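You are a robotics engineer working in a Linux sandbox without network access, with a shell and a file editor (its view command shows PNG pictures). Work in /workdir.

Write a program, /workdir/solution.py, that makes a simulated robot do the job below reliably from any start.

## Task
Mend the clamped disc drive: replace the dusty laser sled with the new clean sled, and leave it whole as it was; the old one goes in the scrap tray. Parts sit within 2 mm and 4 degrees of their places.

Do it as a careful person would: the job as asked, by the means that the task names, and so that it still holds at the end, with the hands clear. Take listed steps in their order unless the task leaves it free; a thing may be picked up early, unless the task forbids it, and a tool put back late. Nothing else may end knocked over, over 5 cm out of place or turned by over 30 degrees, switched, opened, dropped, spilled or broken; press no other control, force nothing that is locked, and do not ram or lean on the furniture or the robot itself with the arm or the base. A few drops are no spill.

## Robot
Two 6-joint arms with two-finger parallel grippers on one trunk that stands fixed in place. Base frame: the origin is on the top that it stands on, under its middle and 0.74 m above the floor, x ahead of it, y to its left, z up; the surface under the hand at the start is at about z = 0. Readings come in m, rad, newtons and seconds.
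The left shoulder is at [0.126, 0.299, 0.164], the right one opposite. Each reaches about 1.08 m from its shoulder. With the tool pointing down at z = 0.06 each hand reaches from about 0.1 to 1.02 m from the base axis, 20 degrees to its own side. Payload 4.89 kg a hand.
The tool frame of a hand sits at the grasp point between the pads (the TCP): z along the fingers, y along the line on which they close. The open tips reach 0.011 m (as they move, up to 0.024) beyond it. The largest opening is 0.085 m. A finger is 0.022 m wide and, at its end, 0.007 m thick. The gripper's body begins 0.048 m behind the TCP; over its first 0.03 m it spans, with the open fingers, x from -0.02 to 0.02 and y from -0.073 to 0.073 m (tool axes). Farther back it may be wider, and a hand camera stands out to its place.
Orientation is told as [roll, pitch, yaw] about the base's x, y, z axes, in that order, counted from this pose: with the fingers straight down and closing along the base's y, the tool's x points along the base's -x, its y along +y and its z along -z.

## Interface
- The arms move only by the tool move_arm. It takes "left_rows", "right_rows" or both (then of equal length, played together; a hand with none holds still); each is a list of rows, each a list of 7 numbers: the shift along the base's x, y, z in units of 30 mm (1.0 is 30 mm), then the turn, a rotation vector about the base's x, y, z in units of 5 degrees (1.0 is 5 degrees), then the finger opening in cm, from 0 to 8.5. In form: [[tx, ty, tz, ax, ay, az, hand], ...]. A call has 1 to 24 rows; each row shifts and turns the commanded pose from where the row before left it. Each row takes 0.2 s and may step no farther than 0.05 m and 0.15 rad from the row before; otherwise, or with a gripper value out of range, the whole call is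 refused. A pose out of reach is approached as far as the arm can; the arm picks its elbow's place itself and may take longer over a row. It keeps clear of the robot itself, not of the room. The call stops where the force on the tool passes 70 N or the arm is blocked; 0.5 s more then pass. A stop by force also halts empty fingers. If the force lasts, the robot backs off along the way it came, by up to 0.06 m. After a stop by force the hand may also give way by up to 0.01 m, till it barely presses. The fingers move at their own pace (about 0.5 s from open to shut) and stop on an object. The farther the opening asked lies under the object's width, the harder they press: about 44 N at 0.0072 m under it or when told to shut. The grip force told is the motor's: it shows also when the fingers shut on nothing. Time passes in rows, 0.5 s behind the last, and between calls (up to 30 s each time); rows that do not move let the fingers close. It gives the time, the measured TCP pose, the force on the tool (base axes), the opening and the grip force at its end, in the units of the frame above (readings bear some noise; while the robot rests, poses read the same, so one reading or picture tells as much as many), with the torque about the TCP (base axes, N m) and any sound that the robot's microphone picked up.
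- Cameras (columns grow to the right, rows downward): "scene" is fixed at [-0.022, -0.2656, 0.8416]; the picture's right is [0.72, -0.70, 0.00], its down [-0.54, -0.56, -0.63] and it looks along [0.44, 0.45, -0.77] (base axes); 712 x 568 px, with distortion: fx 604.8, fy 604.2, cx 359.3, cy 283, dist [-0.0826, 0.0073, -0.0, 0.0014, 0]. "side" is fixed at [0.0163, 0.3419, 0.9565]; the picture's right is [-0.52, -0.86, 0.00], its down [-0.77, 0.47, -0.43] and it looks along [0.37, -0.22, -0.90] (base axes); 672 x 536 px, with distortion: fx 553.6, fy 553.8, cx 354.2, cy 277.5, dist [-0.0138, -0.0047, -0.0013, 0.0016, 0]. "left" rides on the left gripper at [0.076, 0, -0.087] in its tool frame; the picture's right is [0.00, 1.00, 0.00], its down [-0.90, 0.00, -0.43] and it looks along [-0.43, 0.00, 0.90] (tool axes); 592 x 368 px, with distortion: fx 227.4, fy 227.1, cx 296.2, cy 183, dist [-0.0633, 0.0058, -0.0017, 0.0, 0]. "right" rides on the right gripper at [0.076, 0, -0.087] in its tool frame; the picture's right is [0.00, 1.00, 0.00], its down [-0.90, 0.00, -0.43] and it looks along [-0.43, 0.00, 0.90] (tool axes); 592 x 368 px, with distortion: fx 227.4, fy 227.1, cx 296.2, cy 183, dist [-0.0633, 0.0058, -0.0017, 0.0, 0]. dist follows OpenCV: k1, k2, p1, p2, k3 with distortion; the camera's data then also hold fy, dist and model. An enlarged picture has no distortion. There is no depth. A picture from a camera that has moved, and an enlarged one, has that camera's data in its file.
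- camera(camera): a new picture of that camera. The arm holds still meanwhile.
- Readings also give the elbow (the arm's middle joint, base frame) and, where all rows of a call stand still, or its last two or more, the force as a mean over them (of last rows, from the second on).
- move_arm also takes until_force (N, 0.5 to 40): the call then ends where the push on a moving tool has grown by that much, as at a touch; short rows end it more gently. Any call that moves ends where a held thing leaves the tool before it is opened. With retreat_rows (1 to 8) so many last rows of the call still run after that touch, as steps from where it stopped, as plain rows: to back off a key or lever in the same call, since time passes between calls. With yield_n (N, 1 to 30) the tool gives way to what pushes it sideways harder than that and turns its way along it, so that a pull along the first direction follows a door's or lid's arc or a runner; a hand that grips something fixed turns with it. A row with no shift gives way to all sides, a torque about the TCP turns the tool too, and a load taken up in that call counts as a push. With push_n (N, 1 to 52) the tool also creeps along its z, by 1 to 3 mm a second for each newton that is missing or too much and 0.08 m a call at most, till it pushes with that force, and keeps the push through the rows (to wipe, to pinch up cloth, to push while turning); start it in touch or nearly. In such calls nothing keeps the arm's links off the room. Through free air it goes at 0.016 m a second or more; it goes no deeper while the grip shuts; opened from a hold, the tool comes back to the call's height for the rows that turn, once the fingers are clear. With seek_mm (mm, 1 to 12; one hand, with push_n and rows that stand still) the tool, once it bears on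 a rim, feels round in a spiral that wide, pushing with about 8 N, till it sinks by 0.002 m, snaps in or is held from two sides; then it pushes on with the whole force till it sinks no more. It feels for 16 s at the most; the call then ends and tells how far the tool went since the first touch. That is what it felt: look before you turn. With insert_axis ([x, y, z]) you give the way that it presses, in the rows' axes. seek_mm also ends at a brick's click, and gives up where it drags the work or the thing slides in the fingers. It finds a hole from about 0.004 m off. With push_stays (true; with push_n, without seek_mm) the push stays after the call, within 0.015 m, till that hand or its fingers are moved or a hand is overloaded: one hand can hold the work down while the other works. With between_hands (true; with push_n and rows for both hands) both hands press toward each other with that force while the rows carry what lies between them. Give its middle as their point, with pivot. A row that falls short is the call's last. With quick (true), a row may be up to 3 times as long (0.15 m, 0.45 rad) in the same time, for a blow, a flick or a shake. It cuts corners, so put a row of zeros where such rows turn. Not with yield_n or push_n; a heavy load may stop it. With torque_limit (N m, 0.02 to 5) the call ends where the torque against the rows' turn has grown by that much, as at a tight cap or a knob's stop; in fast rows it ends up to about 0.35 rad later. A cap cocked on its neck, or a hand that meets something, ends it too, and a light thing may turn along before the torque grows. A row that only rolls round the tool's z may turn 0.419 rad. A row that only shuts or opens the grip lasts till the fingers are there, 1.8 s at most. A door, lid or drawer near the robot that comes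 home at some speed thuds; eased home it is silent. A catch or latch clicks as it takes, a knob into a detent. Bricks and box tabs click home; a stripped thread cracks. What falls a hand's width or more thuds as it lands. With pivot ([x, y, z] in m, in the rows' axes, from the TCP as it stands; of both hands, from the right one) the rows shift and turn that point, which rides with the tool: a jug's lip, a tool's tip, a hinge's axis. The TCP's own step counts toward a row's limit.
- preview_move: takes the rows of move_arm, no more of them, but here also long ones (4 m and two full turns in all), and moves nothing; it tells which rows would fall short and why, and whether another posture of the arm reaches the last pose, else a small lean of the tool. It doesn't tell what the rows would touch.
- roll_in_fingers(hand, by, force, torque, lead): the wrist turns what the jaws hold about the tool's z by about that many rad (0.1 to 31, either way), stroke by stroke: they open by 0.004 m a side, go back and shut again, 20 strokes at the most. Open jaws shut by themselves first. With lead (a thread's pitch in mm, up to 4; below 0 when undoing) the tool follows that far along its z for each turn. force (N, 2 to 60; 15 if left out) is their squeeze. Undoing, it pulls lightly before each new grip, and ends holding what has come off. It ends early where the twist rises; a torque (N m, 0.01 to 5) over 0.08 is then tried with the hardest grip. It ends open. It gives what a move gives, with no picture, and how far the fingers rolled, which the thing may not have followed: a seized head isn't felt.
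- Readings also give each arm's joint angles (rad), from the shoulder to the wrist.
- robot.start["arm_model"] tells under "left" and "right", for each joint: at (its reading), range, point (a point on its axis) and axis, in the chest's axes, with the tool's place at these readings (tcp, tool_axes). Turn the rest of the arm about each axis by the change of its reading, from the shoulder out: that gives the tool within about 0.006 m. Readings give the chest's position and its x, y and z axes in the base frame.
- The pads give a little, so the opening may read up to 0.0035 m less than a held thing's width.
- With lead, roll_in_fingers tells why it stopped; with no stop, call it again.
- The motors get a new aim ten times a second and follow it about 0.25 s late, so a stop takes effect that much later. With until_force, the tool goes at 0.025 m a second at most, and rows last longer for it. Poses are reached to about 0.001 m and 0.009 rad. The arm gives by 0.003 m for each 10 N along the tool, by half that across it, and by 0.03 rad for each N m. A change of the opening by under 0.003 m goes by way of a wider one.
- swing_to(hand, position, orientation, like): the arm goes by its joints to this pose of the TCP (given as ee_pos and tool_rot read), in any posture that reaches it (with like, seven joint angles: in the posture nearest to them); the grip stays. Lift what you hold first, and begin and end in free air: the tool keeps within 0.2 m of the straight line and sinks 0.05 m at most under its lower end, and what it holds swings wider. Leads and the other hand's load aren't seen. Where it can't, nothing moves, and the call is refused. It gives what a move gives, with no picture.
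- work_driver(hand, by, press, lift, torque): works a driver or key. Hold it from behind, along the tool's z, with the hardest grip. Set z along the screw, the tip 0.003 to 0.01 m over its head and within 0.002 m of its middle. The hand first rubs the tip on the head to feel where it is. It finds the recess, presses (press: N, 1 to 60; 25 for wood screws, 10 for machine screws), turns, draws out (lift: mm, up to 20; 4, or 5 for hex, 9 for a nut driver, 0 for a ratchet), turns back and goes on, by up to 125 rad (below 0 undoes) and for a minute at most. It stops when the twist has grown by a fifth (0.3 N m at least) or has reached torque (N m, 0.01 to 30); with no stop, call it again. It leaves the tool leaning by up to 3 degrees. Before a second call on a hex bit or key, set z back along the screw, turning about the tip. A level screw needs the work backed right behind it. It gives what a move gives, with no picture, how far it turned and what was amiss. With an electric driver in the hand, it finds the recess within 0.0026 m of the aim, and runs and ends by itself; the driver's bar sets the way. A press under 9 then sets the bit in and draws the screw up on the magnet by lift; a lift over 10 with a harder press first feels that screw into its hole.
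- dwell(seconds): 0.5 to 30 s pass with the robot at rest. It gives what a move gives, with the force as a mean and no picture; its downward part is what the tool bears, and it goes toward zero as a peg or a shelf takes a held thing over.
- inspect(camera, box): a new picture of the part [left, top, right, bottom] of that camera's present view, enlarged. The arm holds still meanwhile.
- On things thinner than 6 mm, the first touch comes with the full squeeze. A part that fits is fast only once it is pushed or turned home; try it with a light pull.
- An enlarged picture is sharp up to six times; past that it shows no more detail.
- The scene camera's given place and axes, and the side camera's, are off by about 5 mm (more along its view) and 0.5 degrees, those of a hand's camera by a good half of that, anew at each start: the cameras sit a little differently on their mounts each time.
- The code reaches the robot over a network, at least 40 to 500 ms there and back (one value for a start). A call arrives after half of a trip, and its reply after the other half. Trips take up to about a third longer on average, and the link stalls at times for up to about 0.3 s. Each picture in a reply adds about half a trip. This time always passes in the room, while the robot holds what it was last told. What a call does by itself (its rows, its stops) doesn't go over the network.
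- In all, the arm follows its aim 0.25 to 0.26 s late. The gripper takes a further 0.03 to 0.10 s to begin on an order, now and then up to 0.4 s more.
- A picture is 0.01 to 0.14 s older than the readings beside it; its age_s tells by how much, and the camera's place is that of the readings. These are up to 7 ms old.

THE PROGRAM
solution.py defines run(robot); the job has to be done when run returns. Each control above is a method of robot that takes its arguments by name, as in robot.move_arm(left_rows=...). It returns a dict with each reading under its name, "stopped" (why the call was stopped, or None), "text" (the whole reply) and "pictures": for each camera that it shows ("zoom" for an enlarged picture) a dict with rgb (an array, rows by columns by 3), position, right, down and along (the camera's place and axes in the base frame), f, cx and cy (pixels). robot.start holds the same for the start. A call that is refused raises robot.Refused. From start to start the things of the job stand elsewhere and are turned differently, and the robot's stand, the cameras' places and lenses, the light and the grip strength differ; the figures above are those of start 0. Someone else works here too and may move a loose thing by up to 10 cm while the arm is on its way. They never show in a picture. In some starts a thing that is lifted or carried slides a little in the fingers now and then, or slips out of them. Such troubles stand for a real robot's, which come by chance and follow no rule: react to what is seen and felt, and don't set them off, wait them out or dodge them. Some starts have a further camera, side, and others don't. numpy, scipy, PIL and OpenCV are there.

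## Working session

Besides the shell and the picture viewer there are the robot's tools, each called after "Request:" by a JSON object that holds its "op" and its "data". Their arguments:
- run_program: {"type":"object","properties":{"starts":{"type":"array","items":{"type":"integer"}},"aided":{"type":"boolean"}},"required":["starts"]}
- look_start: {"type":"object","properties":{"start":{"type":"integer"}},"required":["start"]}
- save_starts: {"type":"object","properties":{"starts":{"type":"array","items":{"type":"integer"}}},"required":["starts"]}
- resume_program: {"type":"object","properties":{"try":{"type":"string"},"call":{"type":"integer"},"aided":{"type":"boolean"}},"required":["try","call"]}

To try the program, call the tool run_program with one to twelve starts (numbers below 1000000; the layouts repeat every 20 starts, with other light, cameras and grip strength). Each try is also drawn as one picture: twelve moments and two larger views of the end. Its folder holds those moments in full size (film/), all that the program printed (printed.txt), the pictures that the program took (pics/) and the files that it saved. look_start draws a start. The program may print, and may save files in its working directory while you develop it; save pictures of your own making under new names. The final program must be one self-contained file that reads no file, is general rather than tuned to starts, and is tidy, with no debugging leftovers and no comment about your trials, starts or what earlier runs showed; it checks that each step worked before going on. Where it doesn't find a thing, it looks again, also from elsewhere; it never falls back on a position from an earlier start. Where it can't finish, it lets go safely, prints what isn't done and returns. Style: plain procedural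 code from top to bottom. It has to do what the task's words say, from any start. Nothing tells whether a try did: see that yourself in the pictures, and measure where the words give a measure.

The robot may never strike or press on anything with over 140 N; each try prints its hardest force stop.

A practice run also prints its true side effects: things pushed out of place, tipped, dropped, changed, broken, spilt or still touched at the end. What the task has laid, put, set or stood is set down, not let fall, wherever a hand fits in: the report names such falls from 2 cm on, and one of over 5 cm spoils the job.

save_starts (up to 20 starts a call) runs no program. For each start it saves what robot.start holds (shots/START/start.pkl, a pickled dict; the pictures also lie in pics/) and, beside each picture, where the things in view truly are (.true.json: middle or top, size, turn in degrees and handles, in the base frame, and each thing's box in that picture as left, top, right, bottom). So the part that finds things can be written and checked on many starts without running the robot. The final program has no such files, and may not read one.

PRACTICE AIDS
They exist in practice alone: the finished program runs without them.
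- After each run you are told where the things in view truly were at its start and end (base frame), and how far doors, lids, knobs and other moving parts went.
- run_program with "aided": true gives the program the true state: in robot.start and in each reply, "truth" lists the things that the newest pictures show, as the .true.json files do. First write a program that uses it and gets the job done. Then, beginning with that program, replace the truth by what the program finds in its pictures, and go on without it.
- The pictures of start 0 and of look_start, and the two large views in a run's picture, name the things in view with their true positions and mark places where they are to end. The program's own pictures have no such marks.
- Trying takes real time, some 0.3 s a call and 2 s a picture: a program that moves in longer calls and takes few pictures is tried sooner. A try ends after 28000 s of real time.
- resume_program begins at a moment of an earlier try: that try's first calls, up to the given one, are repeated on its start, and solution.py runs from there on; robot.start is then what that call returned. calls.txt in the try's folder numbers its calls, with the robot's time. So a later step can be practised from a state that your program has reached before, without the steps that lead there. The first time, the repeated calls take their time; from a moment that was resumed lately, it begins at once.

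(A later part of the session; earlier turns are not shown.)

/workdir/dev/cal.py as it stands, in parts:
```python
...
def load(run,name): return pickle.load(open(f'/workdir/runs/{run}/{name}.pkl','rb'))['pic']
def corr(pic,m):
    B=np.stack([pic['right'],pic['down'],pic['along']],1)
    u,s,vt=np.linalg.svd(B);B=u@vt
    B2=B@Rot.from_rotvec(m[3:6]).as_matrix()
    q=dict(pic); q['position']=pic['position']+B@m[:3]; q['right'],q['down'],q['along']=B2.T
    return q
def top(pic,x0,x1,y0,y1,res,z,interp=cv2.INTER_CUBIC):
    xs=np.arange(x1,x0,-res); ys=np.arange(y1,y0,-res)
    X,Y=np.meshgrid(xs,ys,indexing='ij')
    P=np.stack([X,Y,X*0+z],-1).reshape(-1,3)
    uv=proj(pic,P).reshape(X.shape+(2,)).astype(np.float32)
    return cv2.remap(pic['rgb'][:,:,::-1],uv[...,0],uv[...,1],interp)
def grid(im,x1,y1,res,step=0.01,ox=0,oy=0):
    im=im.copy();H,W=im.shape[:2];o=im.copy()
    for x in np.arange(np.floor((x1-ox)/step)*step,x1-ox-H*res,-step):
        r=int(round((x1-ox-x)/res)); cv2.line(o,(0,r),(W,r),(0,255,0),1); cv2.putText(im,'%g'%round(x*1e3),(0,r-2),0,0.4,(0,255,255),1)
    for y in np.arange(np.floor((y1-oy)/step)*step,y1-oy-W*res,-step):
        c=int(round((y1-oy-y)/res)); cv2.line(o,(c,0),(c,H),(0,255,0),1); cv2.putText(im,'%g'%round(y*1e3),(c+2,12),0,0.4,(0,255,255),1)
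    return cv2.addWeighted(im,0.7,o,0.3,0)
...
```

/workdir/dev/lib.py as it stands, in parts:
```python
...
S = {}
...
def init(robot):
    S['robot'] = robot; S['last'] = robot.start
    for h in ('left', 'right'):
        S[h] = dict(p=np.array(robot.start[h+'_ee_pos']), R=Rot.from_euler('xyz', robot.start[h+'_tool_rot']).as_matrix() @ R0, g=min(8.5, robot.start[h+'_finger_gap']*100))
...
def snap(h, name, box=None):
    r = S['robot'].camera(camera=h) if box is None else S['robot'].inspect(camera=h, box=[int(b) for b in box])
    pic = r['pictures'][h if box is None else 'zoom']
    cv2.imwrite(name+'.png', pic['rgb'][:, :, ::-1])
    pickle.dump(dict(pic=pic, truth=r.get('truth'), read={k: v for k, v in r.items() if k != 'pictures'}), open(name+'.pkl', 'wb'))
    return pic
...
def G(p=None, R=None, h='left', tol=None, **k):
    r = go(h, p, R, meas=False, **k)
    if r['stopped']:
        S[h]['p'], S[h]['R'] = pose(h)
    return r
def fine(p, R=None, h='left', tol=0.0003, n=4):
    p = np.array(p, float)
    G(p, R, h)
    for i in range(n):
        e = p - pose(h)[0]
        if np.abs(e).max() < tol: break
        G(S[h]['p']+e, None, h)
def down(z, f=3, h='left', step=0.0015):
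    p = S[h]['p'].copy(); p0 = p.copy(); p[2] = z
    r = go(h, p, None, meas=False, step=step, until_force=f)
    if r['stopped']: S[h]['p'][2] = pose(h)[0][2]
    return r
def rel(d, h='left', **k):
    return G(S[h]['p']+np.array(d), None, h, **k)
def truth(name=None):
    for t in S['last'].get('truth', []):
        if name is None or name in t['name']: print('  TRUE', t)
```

View /tmp/m.png

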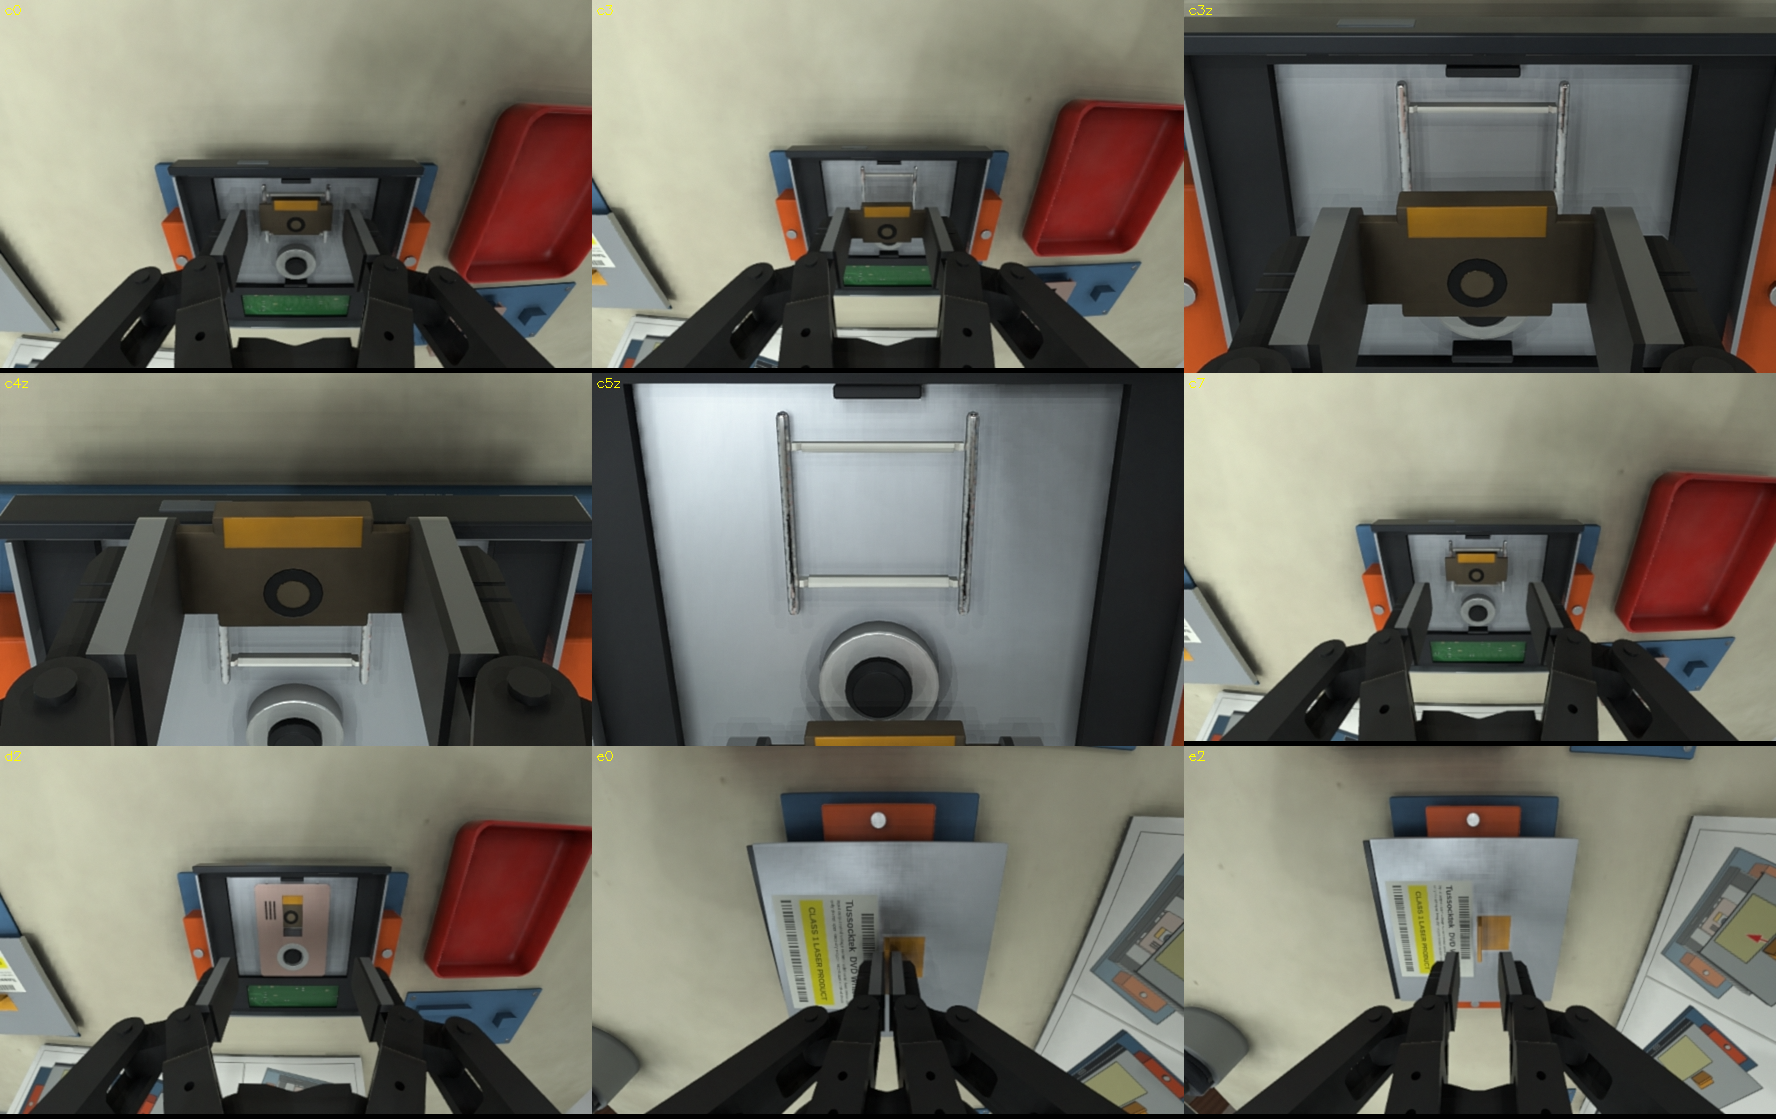

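```bash
cd /workdir; tail -1 runs/008_start0/calls.txt; cat > dev/e8.py <<'E'
def press(n, dz=0.0007, lim=15):
    for i in range(n):
        r = rel([0,0,-dz], still=2)
        if r['left_ft_force'][2] > lim or 'heard' in r['text']: break
    return r
def run(robot):
    init(robot)
    G([0.359,0.172,0.07]); fine([0.359,0.172,0.067])
    down(0.05); r=press(20, dz=0.001, lim=45); print(r['text'], r.keys())
    press(2, dz=0.001, lim=45)
    snap('left','e1'); truth('lid')
    fine([0.359,0.172,0.064]); snap('left','e2'); truth('lid')
    G(g=0, p=S['left']['p'], still=3)
    for i in range(14):
        r = rel([0,0,0.0007], still=2)
        if 'heard' in r['text']: break
    snap('left','e3'); truth('lid')
    rel([0,0,0.015], step=0.005)
    fine([0.359,0.172,0.074])
    down(0.05); r=press(20, dz=0.001, lim=45)
    snap('left','e4'); truth('lid')
    G(g=2.2, p=S['left']['p'], still=3)
    G([0.359,0.172,0.1]); snap('left','e5'); truth('lid')
E
cat dev/lib.py dev/e8.py > solution.py
cat > dev/pp.sh <<'E'
#!/bin/bash
d=${1:-$(ls -d /workdir/runs/* | tail -1)}; echo $d
sed -E 's/stopped in row.*as far along as the tool got/TOUCH/; s/ left t [0-9.]+//; s/.size.: \[[^]]*\], //' $d/printed.txt | cut -c1-200
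E
chmod +x dev/pp.sh
```

```text
183 254.7 s camera
```

Request:
{"op": "resume_program", "data": {"try": "008_start0", "call": 183, "aided": true}}

```text
start 0: the program ran to its end; ended at 323 s after 51 calls; force stops 0; side effects: none; picture: runs/009_start0/film.png
truly, at the start (base frame, m): clean sled middle [0.347, -0.157, 0.006], turned -115.0 degrees; taped drive lid middle [0.356, 0.172, 0.043], turned -90.0 degrees; drv scrap top [0.32, 0.345, 0.004], turned -90.0 degrees; leaflet middle [0.615, 0.044, 0.133], turned -91.0 degrees; scrap tray middle [0.32, 0.345, 0.013], turned -90.0 degrees
truly, at the end (base frame, m): clean sled middle [0.347, -0.157, 0.006], turned -115.0 degrees; deck plate middle [0.336, 0.172, 0.029], turned -90.0 degrees; taped drive lid middle [0.356, 0.172, 0.043], turned -90.0 degrees; drv scrap top [0.32, 0.345, 0.004], turned -90.0 degrees; scrap tray middle [0.32, 0.345, 0.013], turned -90.0 degrees; leaflet middle [0.615, 0.044, 0.133], turned -91.0 degrees; intake grille middle [0.325, -0.56, 0.041], turned -90.0 degrees; fan motor middle [0.44, -0.544, 0.041], turned -90.0 degrees; lint filter middle [0.325, -0.61, 0.041], turned -90.0 degrees; nozzle grille middle [0.315, -0.66, 0.03], turned -90.0 degrees; heater coil middle [0.43, -0.645, 0.031], turned -90.0 degrees
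.356, 0.172, 0.046], 'size': [0.132, 0.13, 0.023], 'yaw': -90.0, 'tilt': 0, 'foot_top_z': [0.034, 0.057]}
 left t 303.0 p [0.3595, 0.1722, 0.0794] rot [ -0.1   0.  -89.9] F [-0.2, 0.1, -0.1] M [0.0, 0.0, -0.03] gap 0.0028 gf 38.8 stop None []
 left t 304.0 p [0.3579, 0.1721, 0.0736] rot [ -0.1   0.  -89.9] F [-0.9, -0.5, 0.0] M [-0.01, 0.01, -0.01] gap 0.0028 gf 38.1 stop None []
 left t 305.1 p [0.3596, 0.1713, 0.0751] rot [ -0.1   0.  -89.9] F [-0.8, -0.6, -0.2] M [0.0, 0.01, -0.04] gap 0.0028 gf 38.3 stop None []
 left t 306.1 p [0.3596, 0.1727, 0.0737] rot [ -0.1   0.  -89.9] F [0.1, 0.1, 0.2] M [0.0, -0.03, 0.0] gap 0.0028 gf 38.8 stop None []
 left t 307.1 p [0.3584, 0.1716, 0.0735] rot [ -0.1   0.  -90. ] F [0.6, 0.2, -1.5] M [0.01, -0.04, 0.03] gap 0.0028 gf 38.5 stop None []
 left t 308.2 p [0.3591, 0.1723, 0.0744] rot [ -0.1   0.  -89.9] F [-0.4, 0.2, -0.1] M [0.02, 0.0, 0.01] gap 0.0028 gf 38.6 stop None []
 left t 310.7 p [0.3594, 0.1724, 0.0643] rot [ -0.2   0.  -90. ] F [-2.3, 0.1, -0.1] M [0.02, 0.07, -0.02] gap 0.0028 gf 39.0 stop stopped in row 9 (left hand): the force on the tool changed by as much as was asked; the commanded pose now lies on the row's line, as far along as the tool got []
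 left t 312.2 p [0.3594, 0.1723, 0.0641] rot [ -0.1   0.  -89.9] F [-2.1, 0.7, 1.8] M [0.01, 0.02, 0.03] gap 0.0028 gf 38.4 stop None []
 left t 313.7 p [0.3594, 0.1723, 0.0641] rot [ -0.1   0.  -89.9] F [-1.7, 0.5, 2.5] M [0.03, 0.0, -0.01] gap 0.0028 gf 38.8 stop None []
 left t 315.2 p [0.3595, 0.1722, 0.064] rot [ -0.1   0.  -90. ] F [-2.7, 1.1, 8.7] M [0.01, 0.06, 0.02] gap 0.0028 gf 38.8 stop None []
 left t 316.6 p [0.3595, 0.1722, 0.064] rot [ -0.1   0.  -90. ] F [-2.1, 0.9, 8.2] M [0.02, 0.06, 0.0] gap 0.0028 gf 38.7 stop None []
 left t 318.0 p [0.3592, 0.1722, 0.0631] rot [ -0.2   0.  -90. ] F [-5.1, 1.7, 9.4] M [0.04, 0.03, 0.0] gap 0.0028 gf 38.2 stop None ['heard: snap']
  TRUE {'name': 'taped drive lid', 'centre': [0.356, 0.172, 0.043], 'size': [0.132, 0.13, 0.023], 'yaw': -90.0, 'tilt': 0, 'foot_top_z': [0.031, 0.054]}
 left t 320.9 p [0.3591, 0.1722, 0.0631] rot [ -0.1   0.  -90. ] F [-0.1, 0.3, -0.8] M [0.01, 0.0, 0.02] gap 0.0221 gf 0.1 stop None []
 left t 322.2 p [0.358, 0.1716, 0.0989] rot [  0.    0.  -89.9] F [1.1, -0.1, -0.8] M [-0.02, 0.01, 0.01] gap 0.0221 gf 0.1 stop None []
  TRUE {'name': 'taped drive lid', 'centre': [0.356, 0.172, 0.043], 'size': [0.132, 0.13, 0.023], 'yaw': -90.0, 'tilt': 0, 'foot_top_z': [0.031, 0.054]}
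```

```bash
cd /workdir; dev/pp.sh | grep -vE "^(left|right|chest)"
```

```text
/workdir/runs/009_start0
 p [0.3586, 0.1724, 0.0701] rot [ -0.2   0.  -89.9] F [-0.7, -0.5, 0.8] M [-0.01, -0.01, 0.01] gap 0.0218 gf 0.0 stop None []
 p [0.3593, 0.1717, 0.0666] rot [ -0.1   0.  -89.9] F [-0.2, -0.4, -0.2] M [-0.03, -0.02, 0.04] gap 0.0218 gf 0.0 stop None []
 p [0.3584, 0.1723, 0.0667] rot [ -0.1   0.  -89.9] F [0.4, -0.2, -0.1] M [0.01, -0.01, 0.0] gap 0.0218 gf 0.2 stop None []
 p [0.3584, 0.1723, 0.0667] rot [ -0.1   0.  -89.9] F [-1.0, 0.1, -0.2] M [0.01, 0.02, -0.02] gap 0.0218 gf 0.1 stop None []
 p [0.36, 0.1725, 0.0667] rot [ -0.1   0.  -89.9] F [-0.4, 0.4, 0.1] M [0.01, 0.0, -0.03] gap 0.0218 gf 0.0 stop None []
 p [0.3588, 0.1714, 0.0666] rot [ -0.1   0.  -89.9] F [0.0, 0.8, 0.7] M [-0.03, 0.0, -0.02] gap 0.0218 gf 0.0 stop None []
 p [0.3593, 0.1712, 0.062] rot [ -0.1   0.  -89.9] F [0.2, 0.8, -0.3] M [-0.02, 0.0, 0.0] gap 0.0218 gf 0.1 stop TOUCH ['heard: snap']
 p [0.3593, 0.1712, 0.0619] rot [ -0.1   0.  -89.9] F [-1.0, 0.4, 2.8] M [0.01, 0.03, 0.0] gap 0.0218 gf 0.1 stop None []
 p [0.3592, 0.1713, 0.0619] rot [  0.   -0.1 -90. ] F [1.0, -1.3, 4.6] M [-0.02, -0.02, 0.03] gap 0.0218 gf 0.0 stop None []
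 p [0.3593, 0.1713, 0.0618] rot [  0.   -0.1 -90. ] F [0.4, -1.4, 7.8] M [-0.01, 0.02, 0.0] gap 0.0218 gf 0.1 stop None []
 p [0.3593, 0.1713, 0.0618] rot [  0.   -0.1 -90. ] F [-0.3, -1.8, 9.9] M [0.0, 0.02, -0.01] gap 0.0218 gf 0.0 stop None []
 p [0.3594, 0.1713, 0.0617] rot [  0.   -0.1 -90. ] F [-0.9, -1.1, 13.2] M [0.03, 0.07, -0.01] gap 0.0218 gf 0.7 stop None []
 p [0.3594, 0.1713, 0.0616] rot [  0.   -0.1 -90. ] F [-1.6, -1.1, 16.5] M [-0.04, 0.05, -0.01] gap 0.0226 gf 1.5 stop None []
 p [0.3595, 0.1713, 0.0616] rot [  0.   -0.1 -90. ] F [-3.0, 1.2, 18.9] M [0.0, 0.11, 0.02] gap 0.0226 gf 2.1 stop None []
 p [0.3596, 0.1713, 0.0615] rot [  0.   -0.1 -90. ] F [-3.8, 0.1, 21.2] M [0.01, 0.14, -0.01] gap 0.0227 gf 3.4 stop None []
 p [0.3596, 0.1713, 0.0615] rot [  0.   -0.1 -90. ] F [-2.2, -0.4, 22.6] M [0.01, 0.12, 0.03] gap 0.0227 gf 2.6 stop None []
 p [0.3595, 0.1713, 0.0615] rot [  0.   0. -90.] F [-2.3, 1.8, 25.0] M [0.03, 0.13, 0.01] gap 0.0224 gf 2.6 stop None []
 p [0.3595, 0.1712, 0.0613] rot [  0.   0. -90.] F [-2.7, 2.8, 27.7] M [0.08, 0.17, -0.02] gap 0.0229 gf 3.0 stop None []
 p [0.3596, 0.1712, 0.0613] rot [  0.   0. -90.] F [-3.0, 3.0, 29.6] M [0.07, 0.21, 0.0] gap 0.0229 gf 4.0 stop None []
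 p [0.3597, 0.1712, 0.0612] rot [  0.   0. -90.] F [-3.4, 3.9, 33.5] M [0.07, 0.22, 0.01] gap 0.0232 gf 4.5 stop None []
 p [0.3597, 0.1712, 0.0612] rot [ -0.1   0.  -90. ] F [-3.9, 4.1, 36.2] M [0.08, 0.27, -0.01] gap 0.0232 gf 4.8 stop None []
 p [0.3598, 0.1712, 0.0611] rot [ -0.1   0.  -90. ] F [-5.0, 3.8, 38.7] M [0.06, 0.31, -0.03] gap 0.0236 gf 6.2 stop None []
 p [0.3599, 0.1711, 0.0611] rot [ -0.2   0.  -90. ] F [-5.9, 4.5, 41.4] M [0.09, 0.37, -0.05] gap 0.0236 gf 6.6 stop None []
 p [0.3601, 0.1713, 0.061] rot [ -0.3  -0.1 -90. ] F [-8.0, 2.5, 45.1] M [0.07, 0.44, 0.0] gap 0.0242 gf 8.1 stop None []
time_s: 287.9
 p [0.3601, 0.1712, 0.061] rot [ -0.3   0.  -90. ] F [-6.9, 5.2, 47.6] M [0.1, 0.46, -0.03] gap 0.0242 gf 8.3 stop None []
  TRUE {'name': 'taped drive lid', 'centre': [0.356, 0.172, 0.044], 'yaw': -90.0, 'tilt': 0, 'foot_top_z': [0.032, 0.055]}
 p [0.3578, 0.1717, 0.0622] rot [ -0.1   0.  -89.9] F [0.9, -0.6, 0.2] M [-0.01, -0.01, 0.0] gap 0.0219 gf 0.1 stop stopped in row 1 (left hand): the held thing left the tool; the commanded pose is no
 p [0.3588, 0.1725, 0.0644] rot [ -0.1   0.  -89.9] F [0.6, 0.5, -0.9] M [0.03, -0.01, -0.01] gap 0.0219 gf 0.1 stop None []
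 p [0.3587, 0.1724, 0.0633] rot [ -0.1   0.  -89.9] F [-0.6, 0.0, 0.4] M [0.01, 0.0, 0.01] gap 0.0219 gf 0.0 stop None []
 p [0.3587, 0.1707, 0.0642] rot [ -0.1   0.  -89.9] F [-0.3, -0.6, 0.0] M [-0.02, 0.02, 0.01] gap 0.0219 gf 0.0 stop None []
 p [0.3593, 0.1728, 0.0644] rot [ -0.1   0.  -89.9] F [0.2, -0.5, 0.0] M [0.01, 0.0, 0.0] gap 0.0219 gf 0.0 stop None []
  TRUE {'name': 'taped drive lid', 'centre': [0.356, 0.172, 0.044], 'yaw': -90.0, 'tilt': 0, 'foot_top_z': [0.032, 0.055]}
 p [0.359, 0.1727, 0.0643] rot [ -0.1   0.  -90. ] F [-0.7, -0.9, 0.3] M [-0.01, 0.02, -0.01] gap 0.0028 gf 38.7 stop None []
 p [0.3591, 0.1725, 0.0662] rot [ -0.1   0.  -90. ] F [0.4, 0.7, -0.3] M [-0.03, 0.04, 0.03] gap 0.0028 gf 39.0 stop None ['heard: pop']
  TRUE {'name': 'taped drive lid', 'centre': [0.356, 0.172, 0.046], 'yaw': -90.0, 'tilt': 0, 'foot_top_z': [0.034, 0.057]}
 p [0.3595, 0.1722, 0.0794] rot [ -0.1   0.  -89.9] F [-0.2, 0.1, -0.1] M [0.0, 0.0, -0.03] gap 0.0028 gf 38.8 stop None []
 p [0.3579, 0.1721, 0.0736] rot [ -0.1   0.  -89.9] F [-0.9, -0.5, 0.0] M [-0.01, 0.01, -0.01] gap 0.0028 gf 38.1 stop None []
 p [0.3596, 0.1713, 0.0751] rot [ -0.1   0.  -89.9] F [-0.8, -0.6, -0.2] M [0.0, 0.01, -0.04] gap 0.0028 gf 38.3 stop None []
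 p [0.3596, 0.1727, 0.0737] rot [ -0.1   0.  -89.9] F [0.1, 0.1, 0.2] M [0.0, -0.03, 0.0] gap 0.0028 gf 38.8 stop None []
 p [0.3584, 0.1716, 0.0735] rot [ -0.1   0.  -90. ] F [0.6, 0.2, -1.5] M [0.01, -0.04, 0.03] gap 0.0028 gf 38.5 stop None []
 p [0.3591, 0.1723, 0.0744] rot [ -0.1   0.  -89.9] F [-0.4, 0.2, -0.1] M [0.02, 0.0, 0.01] gap 0.0028 gf 38.6 stop None []
 p [0.3594, 0.1724, 0.0643] rot [ -0.2   0.  -90. ] F [-2.3, 0.1, -0.1] M [0.02, 0.07, -0.02] gap 0.0028 gf 39.0 stop TOUCH []
 p [0.3594, 0.1723, 0.0641] rot [ -0.1   0.  -89.9] F [-2.1, 0.7, 1.8] M [0.01, 0.02, 0.03] gap 0.0028 gf 38.4 stop None []
 p [0.3594, 0.1723, 0.0641] rot [ -0.1   0.  -89.9] F [-1.7, 0.5, 2.5] M [0.03, 0.0, -0.01] gap 0.0028 gf 38.8 stop None []
 p [0.3595, 0.1722, 0.064] rot [ -0.1   0.  -90. ] F [-2.7, 1.1, 8.7] M [0.01, 0.06, 0.02] gap 0.0028 gf 38.8 stop None []
 p [0.3595, 0.1722, 0.064] rot [ -0.1   0.  -90. ] F [-2.1, 0.9, 8.2] M [0.02, 0.06, 0.0] gap 0.0028 gf 38.7 stop None []
 p [0.3592, 0.1722, 0.0631] rot [ -0.2   0.  -90. ] F [-5.1, 1.7, 9.4] M [0.04, 0.03, 0.0] gap 0.0028 gf 38.2 stop None ['heard: snap']
  TRUE {'name': 'taped drive lid', 'centre': [0.356, 0.172, 0.043], 'yaw': -90.0, 'tilt': 0, 'foot_top_z': [0.031, 0.054]}
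 p [0.3591, 0.1722, 0.0631] rot [ -0.1   0.  -90. ] F [-0.1, 0.3, -0.8] M [0.01, 0.0, 0.02] gap 0.0221 gf 0.1 stop None []
 p [0.358, 0.1716, 0.0989] rot [  0.    0.  -89.9] F [1.1, -0.1, -0.8] M [-0.02, 0.01, 0.01] gap 0.0221 gf 0.1 stop None []
  TRUE {'name': 'taped drive lid', 'centre': [0.356, 0.172, 0.043], 'yaw': -90.0, 'tilt': 0, 'foot_top_z': [0.031, 0.054]}
```

```bash
cd /workdir; cat > dev/v2.py <<'E'
from cal import *
m=np.load('/workdir/dev/m0_left.npy')
def T(run,n,x0,x1,y0,y1,res,z,ox,oy,step=0.01): return grid(top(corr(load(run,n),m),ox+x0,ox+x1,oy+y0,oy+y1,res,z),ox+x1,oy+y1,res,step,ox,oy)
a=[T('004_start0',n,-0.085,0.085,-0.11,0.11,0.00025,z,0.356,0.172) for n,z in (('v1',0.0358),('v9',0.0358))]
b=[T('006_start0',n,-0.085,0.085,-0.11,0.11,0.00025,z,0.356,0.172) for n,z in (('v2',0.028),('v0',0.028))]
cv2.imwrite('/tmp/m.png',np.vstack([np.hstack(a),np.hstack(b)]))
a=[T('006_start0',n,-0.044,0.044,-0.044,0.044,0.0001,z,0.335,0.172,0.005) for n,z in (('z2',0.033),('z0',0.033))]
b=[T('007_start0',n,-0.025,0.025,-0.035,0.0354,0.00008,z,0.319,0.172,0.005) for n,z in (('z2',0.031),('z0',0.031))]
b=[cv2.resize(x,(a[0].shape[1],x.shape[0])) for x in b]
cv2.imwrite('/tmp/m2.png',np.vstack([np.hstack(a),np.hstack(b)]))
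E
cd dev; python v2.py
```

```text
(no output)
```

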